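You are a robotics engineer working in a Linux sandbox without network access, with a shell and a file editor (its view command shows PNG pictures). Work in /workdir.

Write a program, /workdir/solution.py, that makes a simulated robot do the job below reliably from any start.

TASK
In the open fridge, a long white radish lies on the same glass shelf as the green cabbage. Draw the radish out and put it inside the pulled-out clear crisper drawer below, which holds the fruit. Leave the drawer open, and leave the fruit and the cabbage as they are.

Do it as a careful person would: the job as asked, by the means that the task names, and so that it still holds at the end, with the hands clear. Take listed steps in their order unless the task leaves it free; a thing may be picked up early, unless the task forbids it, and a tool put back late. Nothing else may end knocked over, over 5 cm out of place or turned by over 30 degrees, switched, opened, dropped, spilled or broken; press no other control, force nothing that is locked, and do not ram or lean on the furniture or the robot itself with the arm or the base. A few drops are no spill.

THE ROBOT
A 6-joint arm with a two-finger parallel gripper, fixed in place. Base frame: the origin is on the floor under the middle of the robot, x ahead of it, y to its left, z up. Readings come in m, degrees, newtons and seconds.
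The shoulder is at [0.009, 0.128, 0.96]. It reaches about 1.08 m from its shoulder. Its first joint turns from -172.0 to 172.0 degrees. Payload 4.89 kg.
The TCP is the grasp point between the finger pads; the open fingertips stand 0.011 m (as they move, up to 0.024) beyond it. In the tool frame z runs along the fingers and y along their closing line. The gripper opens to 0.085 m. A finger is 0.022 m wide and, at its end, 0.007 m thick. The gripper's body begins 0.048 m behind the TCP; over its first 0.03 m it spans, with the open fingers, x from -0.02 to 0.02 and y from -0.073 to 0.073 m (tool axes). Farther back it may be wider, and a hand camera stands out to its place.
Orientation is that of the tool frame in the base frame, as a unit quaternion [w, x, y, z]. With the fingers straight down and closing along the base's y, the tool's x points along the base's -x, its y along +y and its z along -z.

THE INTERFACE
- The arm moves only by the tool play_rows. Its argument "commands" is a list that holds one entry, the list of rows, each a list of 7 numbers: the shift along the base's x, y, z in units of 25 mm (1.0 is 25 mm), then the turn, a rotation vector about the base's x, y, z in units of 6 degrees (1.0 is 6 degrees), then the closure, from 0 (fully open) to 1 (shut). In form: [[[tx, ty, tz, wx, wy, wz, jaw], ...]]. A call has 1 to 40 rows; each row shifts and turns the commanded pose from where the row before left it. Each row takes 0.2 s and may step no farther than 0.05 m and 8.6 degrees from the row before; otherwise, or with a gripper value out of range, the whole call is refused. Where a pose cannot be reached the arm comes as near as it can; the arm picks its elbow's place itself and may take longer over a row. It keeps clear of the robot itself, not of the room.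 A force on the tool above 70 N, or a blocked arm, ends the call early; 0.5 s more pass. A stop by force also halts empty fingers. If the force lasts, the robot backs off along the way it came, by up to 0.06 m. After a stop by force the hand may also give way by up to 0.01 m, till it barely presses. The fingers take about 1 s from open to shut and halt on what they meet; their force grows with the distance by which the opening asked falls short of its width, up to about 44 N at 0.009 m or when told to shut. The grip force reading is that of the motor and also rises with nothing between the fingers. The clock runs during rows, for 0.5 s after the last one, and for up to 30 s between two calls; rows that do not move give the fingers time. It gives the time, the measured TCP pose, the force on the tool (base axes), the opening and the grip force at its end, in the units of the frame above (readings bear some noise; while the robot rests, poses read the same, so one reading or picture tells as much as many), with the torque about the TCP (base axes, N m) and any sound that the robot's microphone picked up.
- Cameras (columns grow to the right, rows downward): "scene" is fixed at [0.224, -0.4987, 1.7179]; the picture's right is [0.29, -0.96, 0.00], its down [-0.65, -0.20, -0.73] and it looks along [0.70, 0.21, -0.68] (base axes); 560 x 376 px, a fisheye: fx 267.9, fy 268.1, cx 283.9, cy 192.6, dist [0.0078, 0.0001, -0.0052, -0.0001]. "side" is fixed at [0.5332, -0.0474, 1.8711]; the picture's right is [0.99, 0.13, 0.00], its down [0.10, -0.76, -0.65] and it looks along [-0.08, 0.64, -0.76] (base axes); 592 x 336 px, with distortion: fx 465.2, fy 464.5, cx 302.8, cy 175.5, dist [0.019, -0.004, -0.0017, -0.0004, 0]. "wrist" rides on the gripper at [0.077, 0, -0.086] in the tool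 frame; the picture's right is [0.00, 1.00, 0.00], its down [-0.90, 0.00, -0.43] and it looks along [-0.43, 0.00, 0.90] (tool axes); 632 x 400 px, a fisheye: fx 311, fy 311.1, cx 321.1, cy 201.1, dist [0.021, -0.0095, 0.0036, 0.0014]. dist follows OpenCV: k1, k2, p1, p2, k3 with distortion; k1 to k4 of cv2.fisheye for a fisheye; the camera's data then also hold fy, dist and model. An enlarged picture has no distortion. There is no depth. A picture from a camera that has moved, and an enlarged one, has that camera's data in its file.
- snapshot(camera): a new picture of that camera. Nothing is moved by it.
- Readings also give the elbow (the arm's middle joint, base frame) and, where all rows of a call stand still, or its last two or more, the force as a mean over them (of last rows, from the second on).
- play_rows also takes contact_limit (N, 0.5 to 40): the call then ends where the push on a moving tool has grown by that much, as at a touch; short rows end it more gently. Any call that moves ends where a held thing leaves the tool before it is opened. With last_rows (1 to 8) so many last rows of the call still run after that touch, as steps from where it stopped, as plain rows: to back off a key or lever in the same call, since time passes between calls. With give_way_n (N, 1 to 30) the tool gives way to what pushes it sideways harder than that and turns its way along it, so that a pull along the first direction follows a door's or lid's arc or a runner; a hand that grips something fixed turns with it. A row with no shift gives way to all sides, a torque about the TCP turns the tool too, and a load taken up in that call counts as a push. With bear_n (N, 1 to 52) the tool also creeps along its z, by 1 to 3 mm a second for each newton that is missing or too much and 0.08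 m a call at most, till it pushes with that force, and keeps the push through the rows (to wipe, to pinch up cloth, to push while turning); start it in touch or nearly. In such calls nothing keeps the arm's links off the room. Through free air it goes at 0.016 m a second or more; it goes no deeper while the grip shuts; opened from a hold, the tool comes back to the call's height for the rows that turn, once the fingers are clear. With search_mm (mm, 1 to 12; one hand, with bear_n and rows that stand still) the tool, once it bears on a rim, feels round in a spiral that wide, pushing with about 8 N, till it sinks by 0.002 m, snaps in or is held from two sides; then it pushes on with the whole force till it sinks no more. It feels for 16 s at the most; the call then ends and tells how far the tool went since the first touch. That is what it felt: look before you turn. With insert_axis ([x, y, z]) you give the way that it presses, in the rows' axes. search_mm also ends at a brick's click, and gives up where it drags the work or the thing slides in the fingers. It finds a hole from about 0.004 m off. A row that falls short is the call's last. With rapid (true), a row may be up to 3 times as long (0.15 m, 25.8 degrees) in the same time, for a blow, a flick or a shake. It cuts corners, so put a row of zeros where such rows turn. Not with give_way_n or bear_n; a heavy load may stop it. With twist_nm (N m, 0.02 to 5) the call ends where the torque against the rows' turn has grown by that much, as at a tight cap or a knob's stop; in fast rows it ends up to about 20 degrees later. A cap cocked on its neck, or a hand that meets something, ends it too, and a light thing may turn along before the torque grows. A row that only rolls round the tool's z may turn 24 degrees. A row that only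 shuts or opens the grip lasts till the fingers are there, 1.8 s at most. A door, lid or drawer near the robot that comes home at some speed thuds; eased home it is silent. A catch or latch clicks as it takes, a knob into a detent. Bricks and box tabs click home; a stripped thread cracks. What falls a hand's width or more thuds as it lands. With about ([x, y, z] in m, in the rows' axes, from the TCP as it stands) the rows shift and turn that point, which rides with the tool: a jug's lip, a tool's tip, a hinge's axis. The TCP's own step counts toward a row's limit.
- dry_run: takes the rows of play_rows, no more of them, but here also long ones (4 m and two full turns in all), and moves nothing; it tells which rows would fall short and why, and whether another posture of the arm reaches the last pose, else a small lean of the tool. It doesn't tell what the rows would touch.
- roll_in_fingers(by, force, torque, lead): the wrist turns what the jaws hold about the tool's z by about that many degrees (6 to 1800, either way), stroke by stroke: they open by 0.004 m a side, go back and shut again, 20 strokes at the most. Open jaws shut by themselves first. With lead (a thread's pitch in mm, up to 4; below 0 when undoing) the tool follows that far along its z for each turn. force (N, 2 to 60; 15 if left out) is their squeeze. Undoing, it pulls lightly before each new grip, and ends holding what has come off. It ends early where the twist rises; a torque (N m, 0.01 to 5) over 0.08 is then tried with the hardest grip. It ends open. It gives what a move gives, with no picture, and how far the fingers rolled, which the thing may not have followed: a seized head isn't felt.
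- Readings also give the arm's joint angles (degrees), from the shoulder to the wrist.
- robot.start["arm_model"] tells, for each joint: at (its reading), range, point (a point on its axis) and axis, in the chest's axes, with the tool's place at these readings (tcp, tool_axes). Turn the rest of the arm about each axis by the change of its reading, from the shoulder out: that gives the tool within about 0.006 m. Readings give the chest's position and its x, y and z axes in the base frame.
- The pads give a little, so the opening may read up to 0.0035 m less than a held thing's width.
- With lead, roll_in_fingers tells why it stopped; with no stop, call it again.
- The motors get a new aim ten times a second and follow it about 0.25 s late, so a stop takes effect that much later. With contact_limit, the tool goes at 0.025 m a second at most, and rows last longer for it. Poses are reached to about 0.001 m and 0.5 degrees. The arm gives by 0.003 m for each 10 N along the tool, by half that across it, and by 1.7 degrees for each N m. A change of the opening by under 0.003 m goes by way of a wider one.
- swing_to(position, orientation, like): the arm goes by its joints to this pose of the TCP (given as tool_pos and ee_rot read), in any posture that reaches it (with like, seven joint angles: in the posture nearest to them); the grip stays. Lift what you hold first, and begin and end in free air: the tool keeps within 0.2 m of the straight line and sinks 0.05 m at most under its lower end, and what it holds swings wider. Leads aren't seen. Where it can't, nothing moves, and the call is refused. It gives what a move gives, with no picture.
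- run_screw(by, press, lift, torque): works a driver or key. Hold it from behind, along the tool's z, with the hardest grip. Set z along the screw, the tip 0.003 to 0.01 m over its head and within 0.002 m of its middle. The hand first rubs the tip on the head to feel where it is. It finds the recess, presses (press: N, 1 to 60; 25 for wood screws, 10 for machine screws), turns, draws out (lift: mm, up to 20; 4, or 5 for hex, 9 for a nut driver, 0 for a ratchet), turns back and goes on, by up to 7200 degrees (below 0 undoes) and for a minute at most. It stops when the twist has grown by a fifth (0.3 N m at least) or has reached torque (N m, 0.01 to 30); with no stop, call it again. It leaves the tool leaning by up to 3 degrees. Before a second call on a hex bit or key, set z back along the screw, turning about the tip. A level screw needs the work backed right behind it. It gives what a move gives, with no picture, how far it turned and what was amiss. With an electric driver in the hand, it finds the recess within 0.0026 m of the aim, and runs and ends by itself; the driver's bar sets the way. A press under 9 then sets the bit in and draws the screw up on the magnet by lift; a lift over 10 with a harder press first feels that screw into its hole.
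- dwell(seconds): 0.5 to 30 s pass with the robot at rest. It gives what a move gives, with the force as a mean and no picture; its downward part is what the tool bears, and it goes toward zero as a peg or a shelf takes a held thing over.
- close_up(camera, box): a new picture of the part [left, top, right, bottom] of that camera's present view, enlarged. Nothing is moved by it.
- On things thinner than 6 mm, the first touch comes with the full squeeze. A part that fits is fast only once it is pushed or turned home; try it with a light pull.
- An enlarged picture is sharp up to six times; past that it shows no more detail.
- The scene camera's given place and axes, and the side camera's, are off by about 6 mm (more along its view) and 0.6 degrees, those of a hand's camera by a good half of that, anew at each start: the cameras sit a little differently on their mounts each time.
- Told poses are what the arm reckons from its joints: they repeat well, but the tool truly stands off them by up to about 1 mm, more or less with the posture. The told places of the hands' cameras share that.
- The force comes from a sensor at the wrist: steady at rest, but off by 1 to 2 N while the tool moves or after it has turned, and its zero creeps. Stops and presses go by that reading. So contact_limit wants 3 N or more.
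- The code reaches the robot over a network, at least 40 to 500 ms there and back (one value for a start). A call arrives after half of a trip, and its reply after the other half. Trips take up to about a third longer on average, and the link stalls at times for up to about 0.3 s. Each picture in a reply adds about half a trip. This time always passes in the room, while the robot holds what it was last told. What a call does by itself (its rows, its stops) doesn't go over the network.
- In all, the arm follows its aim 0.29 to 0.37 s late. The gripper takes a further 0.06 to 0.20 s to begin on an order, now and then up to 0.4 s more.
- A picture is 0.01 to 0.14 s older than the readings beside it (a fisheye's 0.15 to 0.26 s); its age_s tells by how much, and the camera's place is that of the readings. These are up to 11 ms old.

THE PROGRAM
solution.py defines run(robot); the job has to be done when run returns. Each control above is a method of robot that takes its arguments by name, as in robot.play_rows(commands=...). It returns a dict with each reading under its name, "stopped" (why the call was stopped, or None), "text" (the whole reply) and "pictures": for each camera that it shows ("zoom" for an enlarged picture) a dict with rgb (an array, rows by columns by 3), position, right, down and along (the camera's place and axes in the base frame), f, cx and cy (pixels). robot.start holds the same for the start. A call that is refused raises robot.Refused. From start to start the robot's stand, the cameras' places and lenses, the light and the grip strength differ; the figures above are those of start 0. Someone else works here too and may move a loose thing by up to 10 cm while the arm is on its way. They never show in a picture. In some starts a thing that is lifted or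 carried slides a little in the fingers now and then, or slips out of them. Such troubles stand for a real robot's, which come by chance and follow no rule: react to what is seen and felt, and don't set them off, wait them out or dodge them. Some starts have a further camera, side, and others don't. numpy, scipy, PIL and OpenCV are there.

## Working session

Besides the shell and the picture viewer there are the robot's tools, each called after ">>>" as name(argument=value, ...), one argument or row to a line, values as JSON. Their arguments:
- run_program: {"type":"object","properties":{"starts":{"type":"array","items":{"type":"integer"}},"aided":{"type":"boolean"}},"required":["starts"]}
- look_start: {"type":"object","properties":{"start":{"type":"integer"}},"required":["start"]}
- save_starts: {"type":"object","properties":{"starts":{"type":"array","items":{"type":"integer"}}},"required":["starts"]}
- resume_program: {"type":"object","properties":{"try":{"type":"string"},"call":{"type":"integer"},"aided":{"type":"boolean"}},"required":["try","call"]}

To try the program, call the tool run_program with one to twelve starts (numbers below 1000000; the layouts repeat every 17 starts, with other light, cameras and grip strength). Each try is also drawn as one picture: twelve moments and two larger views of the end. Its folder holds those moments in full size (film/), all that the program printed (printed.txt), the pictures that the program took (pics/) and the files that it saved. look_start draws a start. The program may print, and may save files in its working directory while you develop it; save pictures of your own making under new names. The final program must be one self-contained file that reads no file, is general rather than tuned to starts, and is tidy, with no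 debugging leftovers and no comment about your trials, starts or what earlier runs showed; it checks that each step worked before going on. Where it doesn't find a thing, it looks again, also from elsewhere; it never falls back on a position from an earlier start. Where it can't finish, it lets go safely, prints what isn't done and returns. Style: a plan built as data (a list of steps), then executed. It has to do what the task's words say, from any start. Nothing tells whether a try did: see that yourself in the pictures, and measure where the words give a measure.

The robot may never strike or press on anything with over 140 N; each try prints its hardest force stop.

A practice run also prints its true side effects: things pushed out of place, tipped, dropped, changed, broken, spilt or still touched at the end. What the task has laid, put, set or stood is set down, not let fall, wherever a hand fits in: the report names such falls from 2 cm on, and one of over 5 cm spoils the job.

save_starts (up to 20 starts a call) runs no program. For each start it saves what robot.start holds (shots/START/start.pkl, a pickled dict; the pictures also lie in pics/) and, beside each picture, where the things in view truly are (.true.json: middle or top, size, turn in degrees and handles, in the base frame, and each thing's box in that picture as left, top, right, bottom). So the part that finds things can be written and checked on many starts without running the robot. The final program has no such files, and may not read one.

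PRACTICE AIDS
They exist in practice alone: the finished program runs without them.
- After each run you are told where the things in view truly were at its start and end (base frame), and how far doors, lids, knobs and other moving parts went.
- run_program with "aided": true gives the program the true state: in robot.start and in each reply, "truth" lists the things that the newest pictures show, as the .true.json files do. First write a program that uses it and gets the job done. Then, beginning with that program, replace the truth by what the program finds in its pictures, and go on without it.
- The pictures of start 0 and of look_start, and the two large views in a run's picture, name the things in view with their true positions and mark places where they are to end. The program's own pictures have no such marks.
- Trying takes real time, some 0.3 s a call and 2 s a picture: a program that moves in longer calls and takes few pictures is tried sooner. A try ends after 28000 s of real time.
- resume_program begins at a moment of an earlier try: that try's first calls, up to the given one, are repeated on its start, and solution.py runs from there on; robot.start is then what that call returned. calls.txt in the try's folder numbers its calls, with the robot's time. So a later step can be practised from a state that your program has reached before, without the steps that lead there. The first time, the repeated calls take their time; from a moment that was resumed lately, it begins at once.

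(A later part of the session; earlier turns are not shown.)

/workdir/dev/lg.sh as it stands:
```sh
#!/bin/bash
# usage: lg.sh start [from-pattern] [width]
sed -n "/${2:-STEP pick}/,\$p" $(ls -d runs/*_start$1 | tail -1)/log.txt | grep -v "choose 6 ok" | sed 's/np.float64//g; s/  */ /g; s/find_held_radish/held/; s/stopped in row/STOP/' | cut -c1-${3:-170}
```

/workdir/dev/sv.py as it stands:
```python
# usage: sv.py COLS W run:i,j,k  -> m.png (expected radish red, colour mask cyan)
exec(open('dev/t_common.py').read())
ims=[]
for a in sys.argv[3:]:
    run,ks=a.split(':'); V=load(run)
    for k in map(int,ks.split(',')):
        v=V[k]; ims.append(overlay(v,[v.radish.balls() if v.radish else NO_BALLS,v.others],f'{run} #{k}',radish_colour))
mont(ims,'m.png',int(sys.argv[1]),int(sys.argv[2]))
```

```bash
cd /workdir && dev/lg.sh 24 "STEP pick" 190
```

```text
STEP pick the radish up
 choose 24 ok (12, 22, (3.2), ['[ -6. -79. 82.] p57 h-7', '[ 5. 9. 36.] p57 h-7']) 0.1
 t 54.9 2 [ -7. -80. 82.] p57 h-7 F [-0.3 -0.3 0.6] w 0.0852 0.1 
 confirm_radish #9 mid [ 6. 20. 36.] head -6 slope 1 hf 174 0.93
 t 60.8 17 [ 4. 8. 36.] p57 h-7 F [-0.1 0.1 0.7] w 0.0852 0.1 
 confirm_radish #10 mid [ 6. 25. 35.] head -6 slope 1 hf 174 0.95
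 t 63.6 1 [ 4. 8. 36.] p57 h-7 F [ 0.1 -1.1 0.1] w 0.0716 23.5 
 t 64.9 3 [ 3. -4. 52.] p57 h-7 F [ 0.6 -0. 0.2] w 0.0728 0.2 
 TRUE white radish [ 7. 12. 37.] (-138.0, 2)
PRINT Could not pick the radish up: the radish slipped out of the fingers.
 t 66.6 1 [ 3. -4. 52.] p57 h-7 F [ 0. 0.4 -0.1] w 0.0852 0.0 
 choose 3 ok (12, 22, (7.9), ['[ -7. -93. 97.] p57 h-7']) 0.0
 t 71.5 18 [ -8. -94. 98.] p57 h-7 F [ 0.4 0.8 -0.2] w 0.0852 0.0 
STEP find the radish, the cabbage and the fruit
 t 73.5 6 [ -41. -211. 161.] p75 h0 F [-0.9 0.1 -0.4] w 0.0852 0.0 
 t 75.8 3 [ -41. -161. 126.] p88 h0 F [-0.5 0.2 0.4] w 0.0852 0.0 
 t 78.6 5 [ 59. -131. 126.] p90 h0 F [-1.3 -0.1 -0.1] w 0.0852 0.0 
 t 81.2 4 [ 49. -126. 151.] p68 h0 F [-0.1 0.1 0. ] w 0.0852 0.0 
 t 84.0 5 [ -71. -126. 126.] p60 h-25 F [ 0.1 -0.1 1.1] w 0.0852 0.1 
 find_radish #15 mid [ 5. 9. 34.] head -6 slope 1 hf 173 0.96
STEP draw the radish to the shelf's edge
 choose 33 ok (15, 22, (6.0), ['[ -7. -87. 83.] p59 h-6', '[ 3. -0. 34.] p59 h-6']) 0.1
STEP pick the radish up
 choose 33 ok (15, 22, (6.0), ['[ -7. -87. 83.] p59 h-6', '[ 3. -0. 34.] p59 h-6']) 0.1
 t 87.6 4 [ -7. -88. 83.] p59 h-6 F [ 0.6 -0. 0.6] w 0.0852 0.0 
 confirm_radish #16 mid [ 5. 9. 34.] head -6 slope 1 hf 173 0.94
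 t 93.4 17 [ 2. -2. 34.] p59 h-6 F [-0.1 -0.4 -0.2] w 0.0852 0.0 
 confirm_radish #17 mid [ 4. 10. 34.] head -5 slope 1 hf 173 0.96
 t 96.3 1 [ 3. -2. 34.] p59 h-7 F [ 2.2 -1.5 1.5] w 0.0716 24.0 
 t 97.7 3 [ 1. -12. 46.] p59 h-7 F [-0.2 -0.4 -8.1] w 0.0716 23.9 
 TRUE white radish [ 5. 0. 48.] (-138.0, 1)
 held #18 mid [ 3. -2. 45.] head -6 slope 1 hf 183 0.96
STEP carry it over the drawer
 choose 30 ok (11, 4, (3.8), ['[ 1. -12. 46.] p59 h-6', '[ -3. -53. 46.] p59 h-19', '[ -10. -109. 46.] p59 h-52', '[ -10. -114. 46.] p59 h-90']) 0.8
 t 100.5 1 [ -0. -13. 46.] p59 h-7 F [-0.2 0.2 -8.1] w 0.0716 23.8 
 held #19 mid [ 1. -3. 43.] head -6 slope 1 hf 181 0.96
 t 103.0 4 [ -5. -53. 46.] p59 h-19 F [-0.3 1.7 0.2] w 0.0732 24.1 
 TRUE white radish [ 6. -46. -38.] (-119.0, 79)
 held #20 mid [ 1. -50. -36.] head 16 slope 84 hf 3 0.97
PRINT The radish slid in the fingers and now slopes by 84 degrees.
 choose 30 NONE (-4, 31, (-15.2), ['[ -5. -54. 55.] p59 h-19', '[-32. -89. 55.] p59 h-30', '[ -70. -137. 55.] p59 h-58', '[ -73. -141. 55.] p59 h-90']) 0.8
PRINT Could not carry it over the drawer: there is no clear way to a free part of the drawer.
 held #21 mid [ 1. -50. -36.] head 16 slope 84 hf 3 0.97
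 t 108.0 40 [ -4. -52. 46.] p60 h-19 F [-0.1 0.4 0. ] w 0.0732 23.6 STOP 3: the force on the tool changed by 
 TRUE white radish [ 6. -46. -38.] (-122.0, 78)
 held #22 mid [ 2. -49. -36.] head 13 slope 83 hf 3 0.97
 t 110.1 40 [ -4. -51. 46.] p60 h-19 F [ 0.1 0.5 -0.4] w 0.0732 24.0 STOP 3: the force on the tool changed by 
 held #23 mid [ 2. -50. -36.] head 11 slope 82 hf 3 0.97
 t 112.3 40 [ -3. -50. 45.] p61 h-19 F [0.3 1.3 0.4] w 0.0732 23.5 STOP 3: the force on the tool changed by 
 TRUE white radish [ 5. -48. -39.] (-126.0, 75)
 held #24 mid [ 1. -51. -37.] head 6 slope 81 hf 2 0.97
 t 114.5 40 [ -3. -50. 45.] p62 h-19 F [-0.6 -0.5 -0.4] w 0.0732 23.7 STOP 3: the force on the tool changed by 
 TRUE white radish [ 6. -49. -39.] (-128.0, 75)
 held #25 mid [ 1. -52. -38.] head 4 slope 80 hf 2 0.98
 t 116.7 40 [ -3. -50. 45.] p62 h-19 F [ 0.1 -0.2 0.3] w 0.0732 23.1 STOP 3: the force on the tool changed by 
PRINT While letting go: the radish does not come to lie flat.
 t 118.0 1 [ -3. -50. 45.] p62 h-19 F [0.6 0.1 0.2] w 0.0852 0.0 
 choose 3 ok (36, 5, (29.9), ['[ -30. -130. 98.] p62 h-19']) 0.0
 t 122.6 17 [ -30. -128. 97.] p62 h-19 F [ 0.1 -0. -0.1] w 0.0852 0.0 
STEP find the radish, the cabbage and the fruit
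 t 124.4 5 [ -40. -209. 159.] p75 h0 F [-0.7 0.1 -0.9] w 0.0852 0.2 
 t 126.8 3 [ -40. -158. 125.] p88 h-0 F [-1.1 -0.1 -0.9] w 0.0852 0.0 
 t 129.5 5 [ 60. -129. 125.] p90 h-0 F [-1.1 -0.1 -0.9] w 0.0852 0.1 
 t 132.1 4 [ 51. -124. 149.] p68 h0 F [-0.1 0.3 -1.4] w 0.0852 0.1 
 t 134.9 5 [ -70. -124. 125.] p60 h-25 F [-0.5 -0.2 0.1] w 0.0852 0.1 
 find_radish #30 mid [ 2. -48. -38.] head -1 slope 77 hf 3 0.91
STEP draw the radish to the shelf's edge
STEP pick the radish up
 choose 54 NONE (-11, 22, (-11.4), ['[ 4. -91. 29.] p57 h2', '[ 3. -48. -38.] p57 h2']) 0.1
 choose 183 ok (39, 4, (7.4), ['[ -9. -88. 101.] p40 h-11', '[ 2. -27. 49.] p40 h-11']) 0.5
 t 139.3 5 [ -9. -86. 101.] p40 h-11 F [ 0.8 0.1 -0.3] w 0.0852 0.0 
 confirm_radish #31 mid [ 1. -50. -38.] head -3 slope 77 hf 2 0.93
 t 144.2 13 [ 2. -29. 48.] p40 h-11 F [ 0.2 0.1 -0.1] w 0.0852 0.1 
 confirm_radish #32 mid [ 2. -53. -38.] head -5 slope 77 hf 2 0.95
 t 147.1 1 [ 3. -30. 49.] p40 h-11 F [ 2.2 -1.6 1.5] w 0.0752 23.3 
 t 148.3 3 [ 3. -27. 58.] p40 h-11 F [-0.2 0.2 -8.1] w 0.0752 23.7 
 TRUE white radish [ 4. -46. -30.] (-127.0, 75)
 held #33 mid [ 1. -49. -30.] head 1 slope 77 hf 10 0.94
STEP carry it over the drawer
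 choose 30 NONE (-12, 31, (-28.8), ['[ 3. -28. 60.] p40 h-11', '[-10. -77. 60.] p40 h-20', '[ -28. -144. 60.] p40 h-44', '[ -30. -150. 60.] p40 h-70']) 0.6
PRINT Could not carry it over the drawer: there is no clear way to a free part of the drawer.
 t 151.6 21 [ 2. -29. 50.] p40 h-11 F [-0.4 -4.8 -8.5] w 0.0752 23.7 STOP 5: the force on the tool changed by 
 TRUE white radish [ 5. -49. -38.] (-128.0, 74)
 held #34 mid [ 1. -51. -40.] head -0 slope 77 hf 1 0.95
 t 154.1 40 [ 4. -25. 51.] p41 h-11 F [-0.5 -2.8 -6.1] w 0.0752 23.7 STOP 4: the force on the tool changed by 
 TRUE white radish [ 4. -52. -35.] (-132.0, 69)
 held #35 mid [ 1. -53. -40.] head -5 slope 77 hf 1 0.95
 t 156.3 40 [ 4. -25. 50.] p42 h-11 F [ 0.1 -4.6 -5.1] w 0.0748 23.1 STOP 3: the force on the tool changed by 
 TRUE white radish [ 4. -53. -35.] (-132.0, 67)
 held #36 mid [ 0. -55. -41.] head -6 slope 76 hf 0 0.96
 t 158.7 40 [ 4. -24. 50.] p44 h-11 F [-1. -6.1 -3.9] w 0.0748 23.0 STOP 4: the force on the tool changed by 
 TRUE white radish [ 3. -54. -35.] (-134.0, 66)
 held #37 mid [ -1. -57. -40.] head -7 slope 75 hf 2 0.96
 t 161.1 40 [ 4. -23. 50.] p45 h-12 F [-0.9 -5.6 -3.6] w 0.0748 23.2 STOP 4: the force on the tool changed by 
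 held #38 mid [ -1. -57. -41.] head -7 slope 74 hf 2 0.96
 t 163.4 40 [ 4. -22. 49.] p46 h-12 F [-0.1 -4.2 -4.4] w 0.0748 23.2 STOP 3: the force on the tool changed by 
 TRUE white radish [ 2. -52. -36.] (-135.0, 67)
PRINT While letting go: the radish does not come to lie flat.
 t 164.8 1 [ 5. -22. 49.] p46 h-12 F [ 0.1 -0.1 0.2] w 0.0852 0.0 
 TRUE white radish [ 3. -51. -42.] (-134.0, 70)
 choose 3 ok (37, 4, (30.4), ['[ -7. -76. 107.] p46 h-12']) 0.0
 t 168.8 14 [ -7. -75. 107.] p47 h-12 F [0.3 0.3 0. ] w 0.0852 0.0 
STEP find the radish, the cabbage and the fruit
 t 171.0 6 [ -40. -210. 161.] p75 h-0 F [-0.8 0.6 -0.4] w 0.0852 0.1 
 t 173.4 3 [ -40. -159. 126.] p88 h-0 F [-1.6 0. 0. ] w 0.0852 0.2 
 t 176.1 5 [ 61. -130. 126.] p90 h-0 F [-1.7 -0.4 -0.7] w 0.0852 0.1 
 t 179.1 4 [ 49. -124. 151.] p69 h0 F [-0.9 -0.1 -0.7] w 0.0852 0.2 
 t 181.9 5 [ -70. -124. 126.] p60 h-25 F [-0.6 0.1 1.2] w 0.0852 0.0 
 find_radish #43 mid [ -0. -51. -41.] head -5 slope 72 hf 2 0.94
STEP draw the radish to the shelf's edge
STEP pick the radish up
 choose 54 NONE (-4, 22, (-3.8), ['[ -6. -95. 26.] p57 h-7', '[ -1. -52. -41.] p57 h-7']) 0.1
 choose 183 ok (6, 22, (5.8), ['[ -7. -103. 20.] p50 h-7', '[ -1. -52. -41.] p50 h-7']) 0.6
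 t 186.2 5 [ -7. -102. 21.] p50 h-7 F [-0.8 -0.5 0.1] w 0.0852 0.1 
 confirm_radish #44 mid [ -0. -52. -41.] head -6 slope 72 hf 2 0.96
 t 191.1 14 [ -2. -52. -41.] p50 h-7 F [0.1 0.1 0.3] w 0.0852 0.1 
 confirm_radish #45 mid [ -0. -51. -41.] head -6 slope 72 hf 2 0.97
 t 194.0 1 [ -1. -52. -41.] p50 h-7 F [ 0.3 0.4 -0.2] w 0.0724 24.3 
 t 195.3 3 [ -2. -51. -27.] p50 h-7 F [ 0.1 0.4 -7.9] w 0.0728 23.5 
 TRUE white radish [ 1. -51. -33.] (-133.0, 70)
 held #46 mid [ -2. -51. -29.] head -5 slope 72 hf 15 0.97
STEP carry it over the drawer
 choose 30 ok (19, 33, (-4.5), ['[ -2. -51. 52.] p50 h-7', '[ -4. -77. 52.] p50 h-20', '[ -8. -112. 52.] p50 h-53', '[ -8. -115. 52.] p50 h-90']) 0.7
 t 199.2 7 [ -3. -50. 52.] p51 h-7 F [ 0.1 0.5 -8.1] w 0.0728 23.7 
 TRUE white radish [ -0. -49. 46.] (-133.0, 69)
 held #47 mid [ -4. -49. 51.] head -4 slope 71 hf 95 0.98
 t 201.8 4 [ -5. -75. 53.] p51 h-20 F [ 0. 0.7 -7.5] w 0.0728 23.3 
 TRUE white radish [ -2. -75. 46.] (-145.0, 69)
 held #48 mid [ -6. -74. 51.] head -16 slope 71 hf 95 0.97
 t 205.3 9 [ -9. -111. 53.] p51 h-53 F [ 0.4 -0. -5.5] w 0.0732 23.8 
 TRUE white radish [ -7. -112. 41.] (-178.0, 69)
 held #49 mid [ -7. -109. 50.] head -50 slope 71 hf 94 0.98
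 t 209.0 10 [ -10. -115. 52.] p51 h-90 F [ 0.7 0.7 -3.1] w 0.0732 23.8 
 TRUE white radish [ -10. -118. 41.] (145.0, 69)
 held #50 mid [ -7. -115. 49.] head -89 slope 70 hf 93 0.95
STEP lower it into the drawer
 t 212.8 9 [ -11. -114. 2.] p51 h-90 F [ 0.1 -0.4 -7.9] w 0.0736 24.0 
 TRUE white radish [ -10. -116. -12.] (145.0, 70)
 held #51 mid [ -7. -114. -2.] head -89 slope 70 hf 42 0.97
 t 215.2 3 [ -12. -113. -15.] p51 h-90 F [-0. -0.1 -8. ] w 0.0736 23.7 
 TRUE white radish [ -12. -114. -29.] (145.0, 70)
 held #52 mid [ -9. -113. -20.] head -89 slope 71 hf 24 0.96
 t 218.2 21 [ -13. -112. -28.] p51 h-90 F [-0.8 -0.8 -7.1] w 0.0736 24.0 STOP 7: the force on the tool changed by 
 TRUE white radish [ -12. -115. -42.] (146.0, 69)
STEP lay it flat
 held #53 mid [ -9. -113. -33.] head -89 slope 70 hf 11 0.95
 t 222.0 40 [ 6. -112. -35.] p58 h-90 F [-0.2 -0.1 -6.4] w 0.0736 23.8 STOP 10: the force on the tool changed b 
 TRUE white radish [ 5. -114. -48.] (143.0, 61)
 held #54 mid [ 9. -112. -41.] head -89 slope 62 hf 9 0.96
 t 225.8 40 [ 25. -113. -46.] p64 h-90 F [ 0.1 -0.4 -7.5] w 0.0736 23.3 STOP 11: the force on the tool changed b 
 TRUE white radish [ 20. -115. -58.] (141.0, 51)
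 held #55 mid [ 25. -113. -52.] head -89 slope 54 hf 7 0.96
 t 235.5 40 [ 78. -112. -135.] p90 h-90 F [ 1.1 -1.2 -2.7] w 0.0732 24.1 
 TRUE white radish [ 67. -114. -135.] (138.0, 2)
 t 236.7 3 [ 78. -113. -135.] p90 h-90 F [ 0.1 0.2 -5.2] w 0.0732 23.5 STOP 3: the force on the tool changed by 
 held #56 mid [ 61. -113. -136.] head 89 slope 2 hf 2 0.96
PRINT The radish slid in the fingers and now slopes by 2 degrees.
STEP let go of it
 t 239.8 1 [ 77. -113. -135.] p90 h-90 F [-0.8 0.4 0.3] w 0.0852 0.1 
 TRUE white radish [ 67. -114. -135.] (138.0, 0)
 choose 3 ok (21, 0, (17.0), ['[ 78. -113. -55.] p90 h-90']) 0.0
 t 243.8 14 [ 78. -113. -55.] p90 h-90 F [ 0.2 0.5 -0.3] w 0.0852 0.0 
STEP check the drawer
 t 247.8 16 [ 60. -130. 124.] p90 h0 F [-0.1 0.8 -5.3] w 0.0852 0.1 
 t 250.6 5 [ -39. -160. 123.] p88 h-0 F [-0.6 1.1 -5.7] w 0.0852 0.1 
 t 252.9 3 [ -39. -210. 159.] p75 h-0 F [ 1. 0.8 -5.5] w 0.0852 0.1 
 find_radish #59 mid [ 68. -113. -136.] head -89 slope 1 hf 2 0.94
PRINT Done: the radish lies in the open crisper drawer.
```

```bash
cd /workdir && dev/lg.sh 25 "STEP draw" 190
```

```text
STEP draw the radish to the shelf's edge
 choose 0 NONE None 0.0
 choose 63 ok (27, 1, (5.6), ['[ 38. -79. 96.] p54 h-2', '[ 40. -32. 32.] p54 h-2']) 0.2
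 t 40.4 6 [ 40. -80. 95.] p54 h-2 F [-1.5 0.1 1.6] w 0.0852 0.0 
 confirm_radish #6 mid [48. 56. 34.] head -6 slope 1 hf 172 0.93
 t 46.4 14 [ 41. -34. 32.] p54 h-2 F [ 0.2 -0.4 -0.5] w 0.0852 0.1 
 confirm_radish #7 mid [50. 56. 33.] head -6 slope 1 hf 171 0.94
 t 50.6 1 [ 41. -35. 32.] p54 h-2 F [-2.5 0.3 2.4] w 0.064 41.6 
 choose 13 ok (12, 27, (7.8), ['[ 12. -35. 35.] p54 h-2', '[ -4. -69. 35.] p54 h-2']) 0.0
 t 54.5 12 [ -2. -68. 34.] p54 h-2 F [ 1.2 3.5 -2.3] w 0.064 41.3 
 TRUE white radish [ 9. 26. 36.] (-138.0, 1)
 t 56.5 1 [ -2. -69. 35.] p54 h-2 F [0.4 0.4 0.7] w 0.0852 0.1 
 choose 3 ok (49, 1, (37.9), ['[ -3. -117. 99.] p54 h-2']) 0.0
 t 61.1 14 [ -2. -118. 99.] p54 h-2 F [ 0. 0. -0.3] w 0.0852 0.0 
 confirm_radish #8 mid [ 8. 20. 35.] head -6 slope 1 hf 173 0.91
STEP pick the radish up
 choose 24 ok (12, 22, (3.5), ['[ -3. -79. 81.] p57 h-6', '[ 6. 10. 35.] p57 h-6']) 0.1
 t 65.2 2 [ -2. -80. 81.] p57 h-6 F [ 0.6 -0.3 0. ] w 0.0852 0.0 
 confirm_radish #9 mid [ 7. 21. 35.] head -6 slope 1 hf 173 0.92
 t 72.0 17 [ 7. 11. 35.] p57 h-6 F [ 0.4 0.8 -0.2] w 0.0852 0.1 
 confirm_radish #10 mid [ 7. 26. 34.] head -6 slope 1 hf 172 0.94
 t 76.0 1 [ 6. 10. 36.] p57 h-6 F [-2. 2.9 2. ] w 0.072 41.3 
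 t 77.6 3 [ 7. -0. 48.] p57 h-6 F [-0.5 0.8 -7.6] w 0.072 41.0 
 TRUE white radish [11. 15. 48.] (-138.0, 1)
 held #11 mid [ 8. 11. 45.] head -6 slope 3 hf 181 0.97
STEP carry it over the drawer
 choose 30 ok (11, 4, (2.6), ['[ 7. -0. 48.] p57 h-6', '[ -0. -46. 48.] p57 h-19', '[ -10. -109. 48.] p57 h-52', '[ -11. -114. 48.] p57 h-90']) 0.8
 t 81.7 1 [ 8. -1. 47.] p57 h-6 F [ 0.3 1.1 -8.1] w 0.072 41.3 
 held #12 mid [ 9. 10. 44.] head -6 slope 3 hf 180 0.98
 t 85.2 4 [ 1. -47. 48.] p57 h-18 F [ 0.9 1.4 -8.4] w 0.072 41.3 
 TRUE white radish [ 8. -33. 48.] (-150.0, 1)
 held #13 mid [ 4. -38. 44.] head -18 slope 3 hf 180 0.96
 t 89.8 9 [ -9. -110. 48.] p57 h-52 F [ 1.1 1.5 -8.3] w 0.072 41.9 
 TRUE white radish [ 4. -102. 48.] (177.0, 1)
 held #14 mid [ -2. -103. 43.] head -51 slope 3 hf 179 0.97
 t 94.5 10 [ -10. -116. 47.] p57 h-90 F [ 3.3 1.9 -9.1] w 0.072 41.8 
 TRUE white radish [ 5. -118. 47.] (138.0, 1)
 held #15 mid [ -1. -115. 42.] head -89 slope 2 hf 180 0.94
STEP lower it into the drawer
 t 99.3 9 [ -9. -116. -3.] p57 h-90 F [-0.4 -0.4 -8.1] w 0.072 41.5 
 TRUE white radish [ 6. -119. -3.] (138.0, 1)
 held #16 mid [ 1. -116. -9.] head -89 slope 1 hf 129 0.94
 t 104.0 9 [ -9. -118. -54.] p57 h-90 F [ 0.1 0.4 -6.5] w 0.072 41.6 
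 TRUE white radish [ 7. -120. -54.] (138.0, 1)
 held #17 mid [ 2. -117. -61.] head -89 slope 0 hf 76 0.94
 t 108.8 9 [ -8. -119. -104.] p57 h-90 F [ 0.1 -0.1 -8.9] w 0.072 41.2 
 TRUE white radish [ 7. -121. -104.] (138.0, 1)
 held #18 mid [ 4. -119. -112.] head -89 slope 0 hf 24 0.94
 t 114.2 21 [ -8. -120. -136.] p57 h-90 F [ 0.5 0.5 -6.3] w 0.072 41.4 STOP 14: the force on the tool changed b 
 TRUE white radish [ 8. -122. -136.] (138.0, 1)
STEP lay it flat
 held #19 mid [ 5. -115. -148.] head -90 slope 3 hf -12 0.75
STEP let go of it
 t 118.4 1 [ -8. -120. -136.] p57 h-90 F [ 0.1 -0.3 -0.1] w 0.0852 0.0 
 choose 3 ok (8, 9, (5.5), ['[ -52. -120. -69.] p57 h-90']) 0.0
 t 123.0 14 [ -51. -121. -69.] p57 h-90 F [ 0.3 -0.1 -0.8] w 0.0852 0.0 
STEP check the drawer
 t 127.5 16 [ 62. -131. 125.] p90 h0 F [-2.6 -3.5 -1. ] w 0.0852 0.0 
 t 131.6 5 [ -39. -161. 125.] p88 h0 F [-2.1 -2.9 -1.1] w 0.0852 0.0 
 t 135.6 3 [ -39. -210. 160.] p75 h-0 F [-3. -2.3 0.7] w 0.0852 0.0 
 find_radish #22 mid [ 10. -120. -138.] head -88 slope 0 hf -1 0.96
PRINT Done: the radish lies in the open crisper drawer.
```

```bash
cd /workdir && ls runs | tr '\n' ' '; echo; ls runs/014_start24; grep -il "let fall\|dropped" -r runs/*/*.txt runs/*/*.json 2>/dev/null | head; grep -l "thud" runs/*/log.txt runs/*/printed.txt 2>/dev/null | head -20
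```

```text
002_start5 003_start5 006_start5 006_start6 007_start5 008_start5 009_start0 009_start1 009_start10 009_start11 009_start12 009_start13 009_start2 009_start3 009_start4 009_start7 009_start8 009_start9 010_start0 011_start14 011_start15 011_start16 011_start17 011_start18 011_start19 011_start20 011_start21 011_start22 011_start23 012_start16 013_start2 013_start4 013_start5 014_start24 014_start25 014_start26 014_start27 014_start28 014_start29 014_start30 014_start31 014_start32 014_start33 014_start34 014_start54 
calls.txt
film
film.png
log.txt
pics
printed.txt
solution.py
views.pkl
```

```bash
cd /workdir && for s in 26 28; do echo == $s; dev/lg.sh $s "STEP pick" 150 | grep -v "choose\|confirm" | head -32; done
```

```text
== 26
STEP pick the radish up
 t 57.1 2 [ -7. -80. 82.] p57 h-7 F [ 0.1 -0.1 -1. ] w 0.0853 0.1 
 t 63.8 17 [ 3. 9. 36.] p57 h-7 F [-0.1 -0.4 0.2] w 0.0853 0.1 
 t 67.6 1 [ 3. 9. 36.] p57 h-7 F [-0.4 1.3 -0.4] w 0.0716 20.7 
 t 69.2 3 [ 2. -3. 49.] p57 h-7 F [-0.1 0.4 -8.3] w 0.0716 21.1 
 TRUE white radish [ 7. 13. 49.] (-138.0, 1)
 held #11 mid [ 5. 11. 44.] head -7 slope 1 hf 181 0.97
STEP carry it over the drawer
 t 72.9 1 [ 3. -4. 49.] p57 h-7 F [-0.5 1.1 -8.6] w 0.0716 21.1 
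 held #12 mid [ 5. 11. 43.] head -6 slope 1 hf 178 0.97
 t 77.1 4 [ -3. -48. 47.] p58 h-20 F [-0.4 -0.5 -2.5] w 0.0739 21.0 
 TRUE white radish [ 7. -41. -10.] (-126.0, 73)
 held #13 mid [ 3. -41. -2.] head 1 slope 76 hf 41 0.94
PRINT The radish slid in the fingers and now slopes by 76 degrees.
 t 81.4 1 [ -3. -49. 45.] p58 h-19 F [-0.4 0.1 -2.5] w 0.0739 21.4 
 TRUE white radish [ 7. -42. -12.] (-126.0, 72)
 held #14 mid [ 3. -42. -5.] head 0 slope 75 hf 38 0.94
 t 84.7 4 [-25. -81. 45.] p58 h-30 F [ 0.6 -0.1 -2.3] w 0.0739 20.8 
 TRUE white radish [-14. -75. -12.] (-137.0, 72)
 held #15 mid [-17. -74. -4.] head -10 slope 75 hf 38 0.96
 t 88.9 8 [ -56. -124. 45.] p58 h-58 F [ 0.5 -0.5 -4.8] w 0.0739 20.8 
 TRUE white radish [ -44. -125. -12.] (-164.0, 73)
 held #16 mid [ -45. -121. -5.] head -36 slope 75 hf 38 0.95
 t 93.0 8 [ -58. -128. 45.] p58 h-90 F [ 0.8 -1.1 -5.8] w 0.0739 21.2 
 TRUE white radish [ -49. -135. -12.] (164.0, 73)
 held #17 mid [ -47. -132. -5.] head -69 slope 74 hf 38 0.95
STEP lower it into the drawer
 t 96.2 3 [ -58. -130. 30.] p58 h-90 F [ 0. 0. -1.9] w 0.0739 20.9 
 TRUE white radish [ -49. -137. -27.] (164.0, 73)
 held #18 mid [ -47. -132. -21.] head -70 slope 73 hf 23 0.96
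 t 100.2 21 [ -58. -130. 17.] p58 h-90 F [ 1.2 0.2 -0.1] w 0.0739 21.0 STOP 8: the force on the tool changed by 
 TRUE white radish [ -48. -137. -40.] (164.0, 73)
== 28
STEP pick the radish up
 t 53.3 2 [ -8. -81. 83.] p57 h-7 F [ 0.9 -0.2 1. ] w 0.0847 0.1 
 t 59.3 17 [ 2. 8. 37.] p57 h-7 F [-1.1 -0.2 -0.5] w 0.0847 0.0 
 t 62.4 1 [ 2. 8. 38.] p57 h-7 F [0.4 0.8 0. ] w 0.0719 41.1 
 t 63.7 3 [ 1. -3. 51.] p57 h-7 F [-0.3 -0.1 -8.9] w 0.0719 41.7 
 TRUE white radish [ 6. 14. 50.] (-138.0, 0)
 held #11 mid [ 4. 9. 45.] head -7 slope 2 hf 182 0.96
STEP carry it over the drawer
 t 66.7 1 [ 1. -3. 51.] p57 h-7 F [-0.1 0.1 -8.9] w 0.0719 41.6 
 held #12 mid [ 5. 8. 46.] head -7 slope 2 hf 183 0.96
 t 70.1 4 [ -5. -48. 52.] p57 h-19 F [0. 0.3 2.4] w 0.0679 41.1 
 TRUE white radish [ 0. -60. -45.] (-139.0, 66)
 held #13 mid [ -3. -59. -51.] head 66 slope 87 hf -13 0.94
PRINT The radish slid in the fingers and now slopes by 87 degrees.
PRINT Could not carry it over the drawer: there is no clear way to a free part of the drawer.
 held #14 mid [ -3. -59. -53.] head 45 slope 87 hf -14 0.94
 t 75.0 40 [ -4. -47. 51.] p58 h-19 F [0.7 0.3 0.5] w 0.0679 41.2 STOP 3: the force on the tool changed by 
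 held #15 mid [ -2. -60. -53.] head 36 slope 87 hf -15 0.94
 t 77.4 40 [ -4. -47. 51.] p58 h-19 F [ 0.1 -1.3 -0.6] w 0.0679 41.2 STOP 3: the force on the tool changed by 
 TRUE white radish [ -1. -62. -46.] (-139.0, 64)
 held #16 mid [ -3. -61. -53.] head 22 slope 86 hf -15 0.94
 t 80.0 40 [ -4. -47. 50.] p59 h-19 F [0.9 0.4 0.6] w 0.0679 40.7 STOP 3: the force on the tool changed by 
 held #17 mid [ -3. -62. -53.] head 16 slope 85 hf -14 0.94
 t 82.3 40 [ -3. -47. 50.] p60 h-19 F [-0.6 -1. -0.3] w 0.0679 40.4 STOP 3: the force on the tool changed by 
 held #18 mid [ -3. -63. -54.] head 8 slope 85 hf -15 0.94
 t 84.6 40 [ -4. -47. 50.] p60 h-19 F [ 1.2 -0.9 0.1] w 0.0679 40.8 STOP 2: the force on the tool changed by 
PRINT While letting go: the radish does not come to lie flat.
 t 86.0 1 [ -4. -47. 51.] p60 h-19 F [ 0.7 0.1 -0.3] w 0.0853 0.0 
 t 90.5 16 [ -26. -106. 115.] p60 h-19 F [0.1 0.2 0.1] w 0.0853 0.1 
STEP find the radish, the cabbage and the fruit
 t 92.4 5 [ -41. -210. 160.] p75 h-0 F [-0.1 -0.6 -1. ] w 0.0853 0.0 
 t 95.0 3 [ -40. -160. 125.] p88 h-0 F [ 0.4 -1.1 -0.6] w 0.0853 0.1 
```

```bash
cd /workdir && ls runs/011_start16 runs/009_start0; for d in runs/009_* runs/010_* runs/011_*; do echo $d $(wc -l < $d/calls.txt) $(tail -1 $d/printed.txt | cut -c1-120); done; grep -i "sound\|heard" -r runs/*/log.txt | cut -c1-200 | head
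```

```text
runs/009_start0:
calls.txt
film
film.png
log.txt
pics
printed.txt
shots.pkl
solution.py

runs/011_start16:
calls.txt
film
film.png
log.txt
pics
printed.txt
shots.pkl
solution.py
runs/009_start0 29
runs/009_start1 29
runs/009_start10 29
runs/009_start11 29
runs/009_start12 29
runs/009_start13 29
runs/009_start2 26
runs/009_start3 29
runs/009_start4 29
runs/009_start7 29
runs/009_start8 29
runs/009_start9 29
runs/010_start0 20
runs/011_start14 25
runs/011_start15 25
runs/011_start16 25
runs/011_start17 25
runs/011_start18 25
runs/011_start19 25
runs/011_start20 25
runs/011_start21 25
runs/011_start22 25
runs/011_start23 25
```

View /workdir/runs/014_start28/film.png

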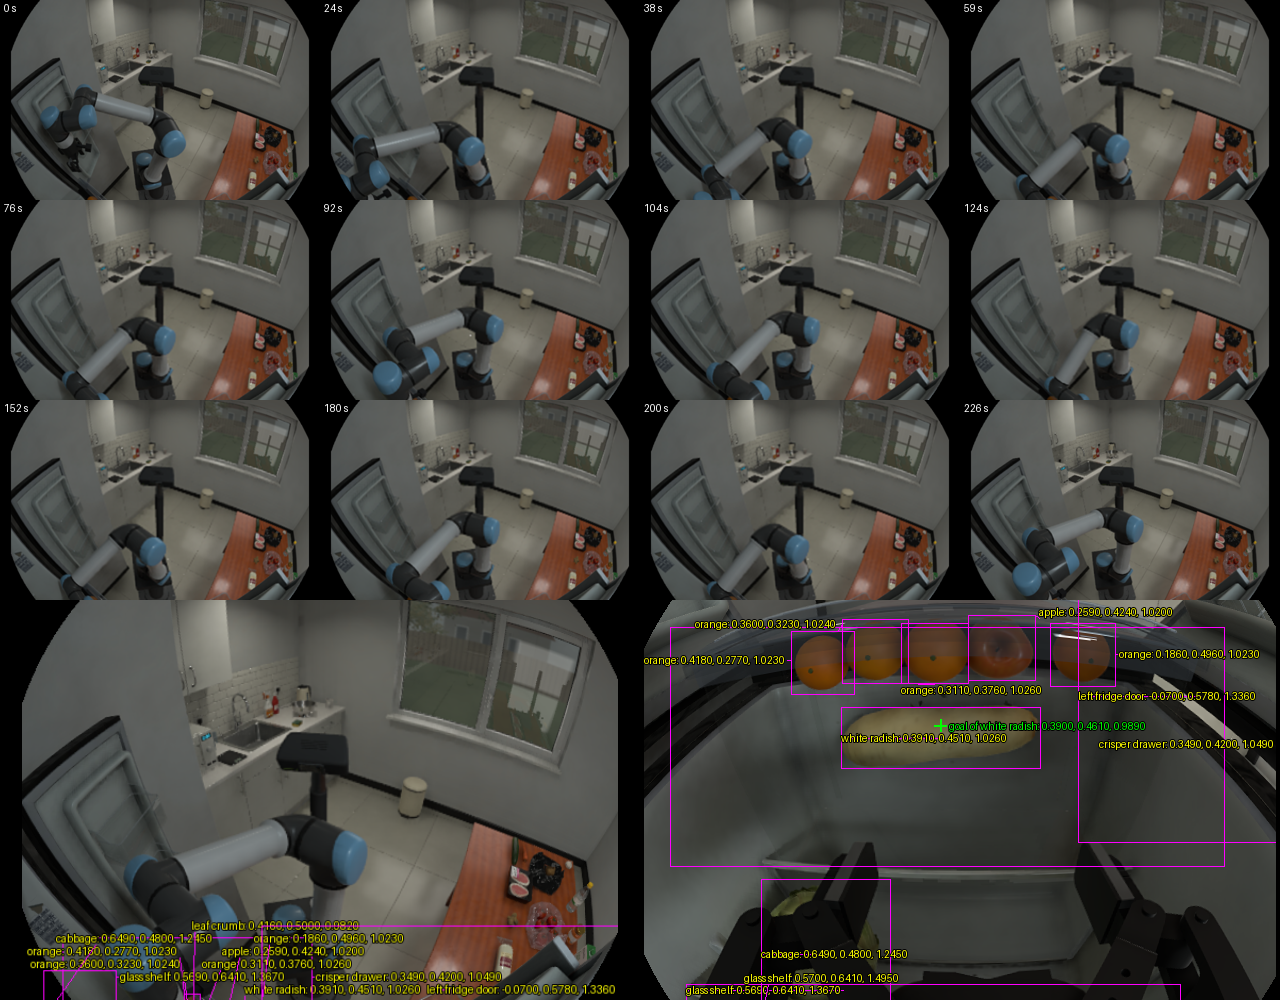

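```bash
cd /workdir && grep -l "left the\|leaves\|slip" runs/009_*/log.txt runs/01[01]_*/log.txt runs/00[2-8]_*/log.txt 2>/dev/null; grep -h "left the\|leaves\|slip" runs/009_*/log.txt runs/01[01]_*/log.txt | cut -c1-260 | head -20
```

```text
runs/009_start2/log.txt
down t 31.5 p [0.001 0.198 1.168] F [-0.1  3.5 -3.1] Mt [ 0.36 -0.2  -0.  ] w 0.0252 1.6 stopped in row 5: the held thing left the tool; the commande 
```

```bash
cd /workdir && cut -c1-200 runs/009_start2/log.txt | tail -32; echo; cat runs/013_start2/printed.txt; dev/lg.sh 2 "STEP draw" 150 | grep -v "choose\|confirm" | head -60
```

```text
in t 13.2 p [0.046 0.292 1.197] F [0.  0.1 0.5] Mt [-0.02  0.05 -0.01] w 0.0853 0.0  
grip t 15.0 p [0.046 0.292 1.198] F [ 0.7 -0.   0.4] Mt [-0.06  0.14 -0.06] w 0.0687 40.9  
drag t 17.6 p [0.    0.255 1.199] F [ 0.2  0.1 -2.7] Mt [0.02 0.13 0.03] w 0.0687 39.7  
       white radish [0.008 0.321 1.198] -139.0 1
grip t 18.7 p [0.    0.255 1.2  ] F [-0.1  0.8  0.1] Mt [ 0.02  0.13 -0.01] w 0.0853 0.1  
slide t 21.7 p [0.004 0.309 1.194] F [ 0.2 -0.9  0. ] Mt [-0.02 -0.12 -0.01] w 0.0853 0.1  
grip t 23.7 p [0.005 0.309 1.195] F [ 1.  -0.1  3.3] Mt [ 0.03  0.09 -0.05] w 0.0724 41.2  
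lift t 25.3 p [0.003 0.298 1.204] F [-0.  -0.3 -8.1] Mt [-0.02  0.09 -0.01] w 0.0724 40.7  
       white radish [0.006 0.311 1.207] -139.0 1
turn t 29.8 p [-0.     0.198  1.215] F [-0.4  4.  -2.5] Mt [ 0.08 -0.04  0.11] w 0.07 41.4  
       white radish [0.01  0.199 1.122] 135.0 81
down t 31.5 p [0.001 0.198 1.168] F [-0.1  3.5 -3.1] Mt [ 0.36 -0.2  -0.  ] w 0.0252 1.6 stopped in row 5: the held thing left the tool; the commande 
       white radish [0.093 0.201 1.025] 135.0 43
       apple [-0.066  0.068  1.021] -25.0 8
grip t 33.5 p [0.001 0.198 1.168] F [-0.4  2.6 -2.5] Mt [ 0.27 -0.19 -0.01] w 0.0853 0.1  

Done: the radish lies in the open crisper drawer.
STEP draw the radish to the shelf's edge
 t 25.9 6 [ 40. -65. 97.] p54 h-3 F [ 1.4 -4.7 1.1] w 0.0853 0.1 
 t 30.9 14 [ 43. -18. 32.] p54 h-3 F [-0.4 0.1 0.1] w 0.0853 0.1 
 t 34.1 1 [ 42. -18. 32.] p54 h-3 F [-0.1 1.1 -0.2] w 0.0668 41.0 
 t 37.6 12 [ -4. -52. 36.] p54 h-3 F [ 0.3 0.3 -3.8] w 0.0668 41.0 
 TRUE white radish [ 6. 26. 38.] (-138.0, 2)
 t 38.9 1 [ -4. -52. 36.] p54 h-3 F [0.1 0.3 0.2] w 0.0853 0.0 
 TRUE white radish [ 7. 25. 36.] (-138.0, 1)
 t 42.9 14 [ -7. -99. 102.] p54 h-3 F [-1.3 0. -0.2] w 0.0853 0.1 
STEP pick the radish up
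 t 45.2 2 [ -8. -80. 84.] p57 h-7 F [ 0.5 -0.2 0.3] w 0.0853 0.1 
 t 51.0 17 [ 4. 11. 38.] p57 h-7 F [-0.9 -0.1 -0.5] w 0.0853 0.0 
 t 53.9 1 [ 4. 11. 38.] p57 h-7 F [-0.9 -1.3 0.3] w 0.072 41.3 
 t 55.1 3 [ 4. 2. 51.] p57 h-7 F [-0.4 -0.1 -8.2] w 0.072 41.5 
 TRUE white radish [ 7. 17. 49.] (-138.0, 1)
 held #11 mid [ 6. 12. 47.] head -7 slope 3 hf 183 0.96
STEP carry it over the drawer
 t 57.7 1 [ 3. 4. 52.] p57 h-7 F [-0.1 -0.2 -8. ] w 0.072 41.6 
 held #12 mid [ 5. 14. 47.] head -7 slope 3 hf 183 0.96
 t 60.3 4 [ -2. -43. 52.] p56 h-19 F [-0.7 0.1 -8.8] w 0.072 41.0 
 TRUE white radish [ 4. -30. 50.] (-151.0, 1)
 held #13 mid [ 2. -34. 47.] head -19 slope 3 hf 183 0.97
 t 63.8 9 [ -9. -107. 53.] p57 h-52 F [-0.3 1.8 -9.3] w 0.072 41.1 
 TRUE white radish [ 4. -98. 47.] (176.0, 2)
 held #14 mid [ -0. -100. 46.] head -50 slope 3 hf 183 0.98
 t 67.5 10 [ -10. -114. 52.] p56 h-90 F [ -0.1 2.5 -10.5] w 0.072 41.2 
 TRUE white radish [ 6. -117. 46.] (139.0, 2)
 held #15 mid [ 1. -114. 44.] head -88 slope 1 hf 181 0.91
STEP lower it into the drawer
 t 71.2 9 [ -10. -113. 4.] p57 h-90 F [ 0.2 -0.6 -7.7] w 0.072 40.7 
 TRUE white radish [ 6. -115. -2.] (139.0, 2)
 held #16 mid [ 2. -113. -6.] head -89 slope 0 hf 130 0.92
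 t 74.9 9 [ -9. -113. -45.] p56 h-90 F [-0.5 0.1 -8.2] w 0.072 40.3 
 TRUE white radish [ 7. -115. -51.] (139.0, 2)
 held #17 mid [ 5. -113. -55.] head -89 slope 0 hf 80 0.93
 t 78.6 9 [ -9. -113. -94.] p56 h-90 F [-0.3 -0.6 -8.3] w 0.072 40.7 
 TRUE white radish [ 7. -116. -99.] (139.0, 2)
 held #18 mid [ 5. -113. -104.] head -90 slope 0 hf 31 0.9
 t 83.2 20 [ -10. -113. -130.] p56 h-90 F [-0. -0.3 -8.1] w 0.072 40.7 STOP 15: the force on the tool changed b 
 TRUE white radish [ 7. -115. -136.] (138.0, 2)
STEP lay it flat
 held #19 mid [ 4. -114. -139.] head -90 slope 1 hf -2 0.92
STEP let go of it
 t 85.5 1 [ -9. -113. -129.] p56 h-90 F [0. 0.1 0. ] w 0.0853 0.1 
 t 89.5 14 [ -53. -113. -63.] p56 h-90 F [ 0.4 0.2 -0.2] w 0.0853 0.0 
STEP check the drawer
 t 93.5 16 [ 61. -130. 125.] p90 h0 F [-1.6 0.1 2.8] w 0.0853 0.1 
 t 96.2 5 [ -38. -160. 125.] p88 h0 F [-1.6 0.4 2.7] w 0.0853 0.1 
 t 98.6 3 [ -39. -210. 159.] p75 h0 F [-0.6 -1.8 2.6] w 0.0853 0.1 
 find_radish #22 mid [ 7. -114. -138.] head -88 slope 0 hf -2 0.94
PRINT Done: the radish lies in the open crisper drawer.
```

```bash
cd /workdir && python dev/sv.py 3 480 014_start24:20,21 014_start26:14 014_start28:14 014_start34:10 014_start25:19
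```

```text
(no output)
```

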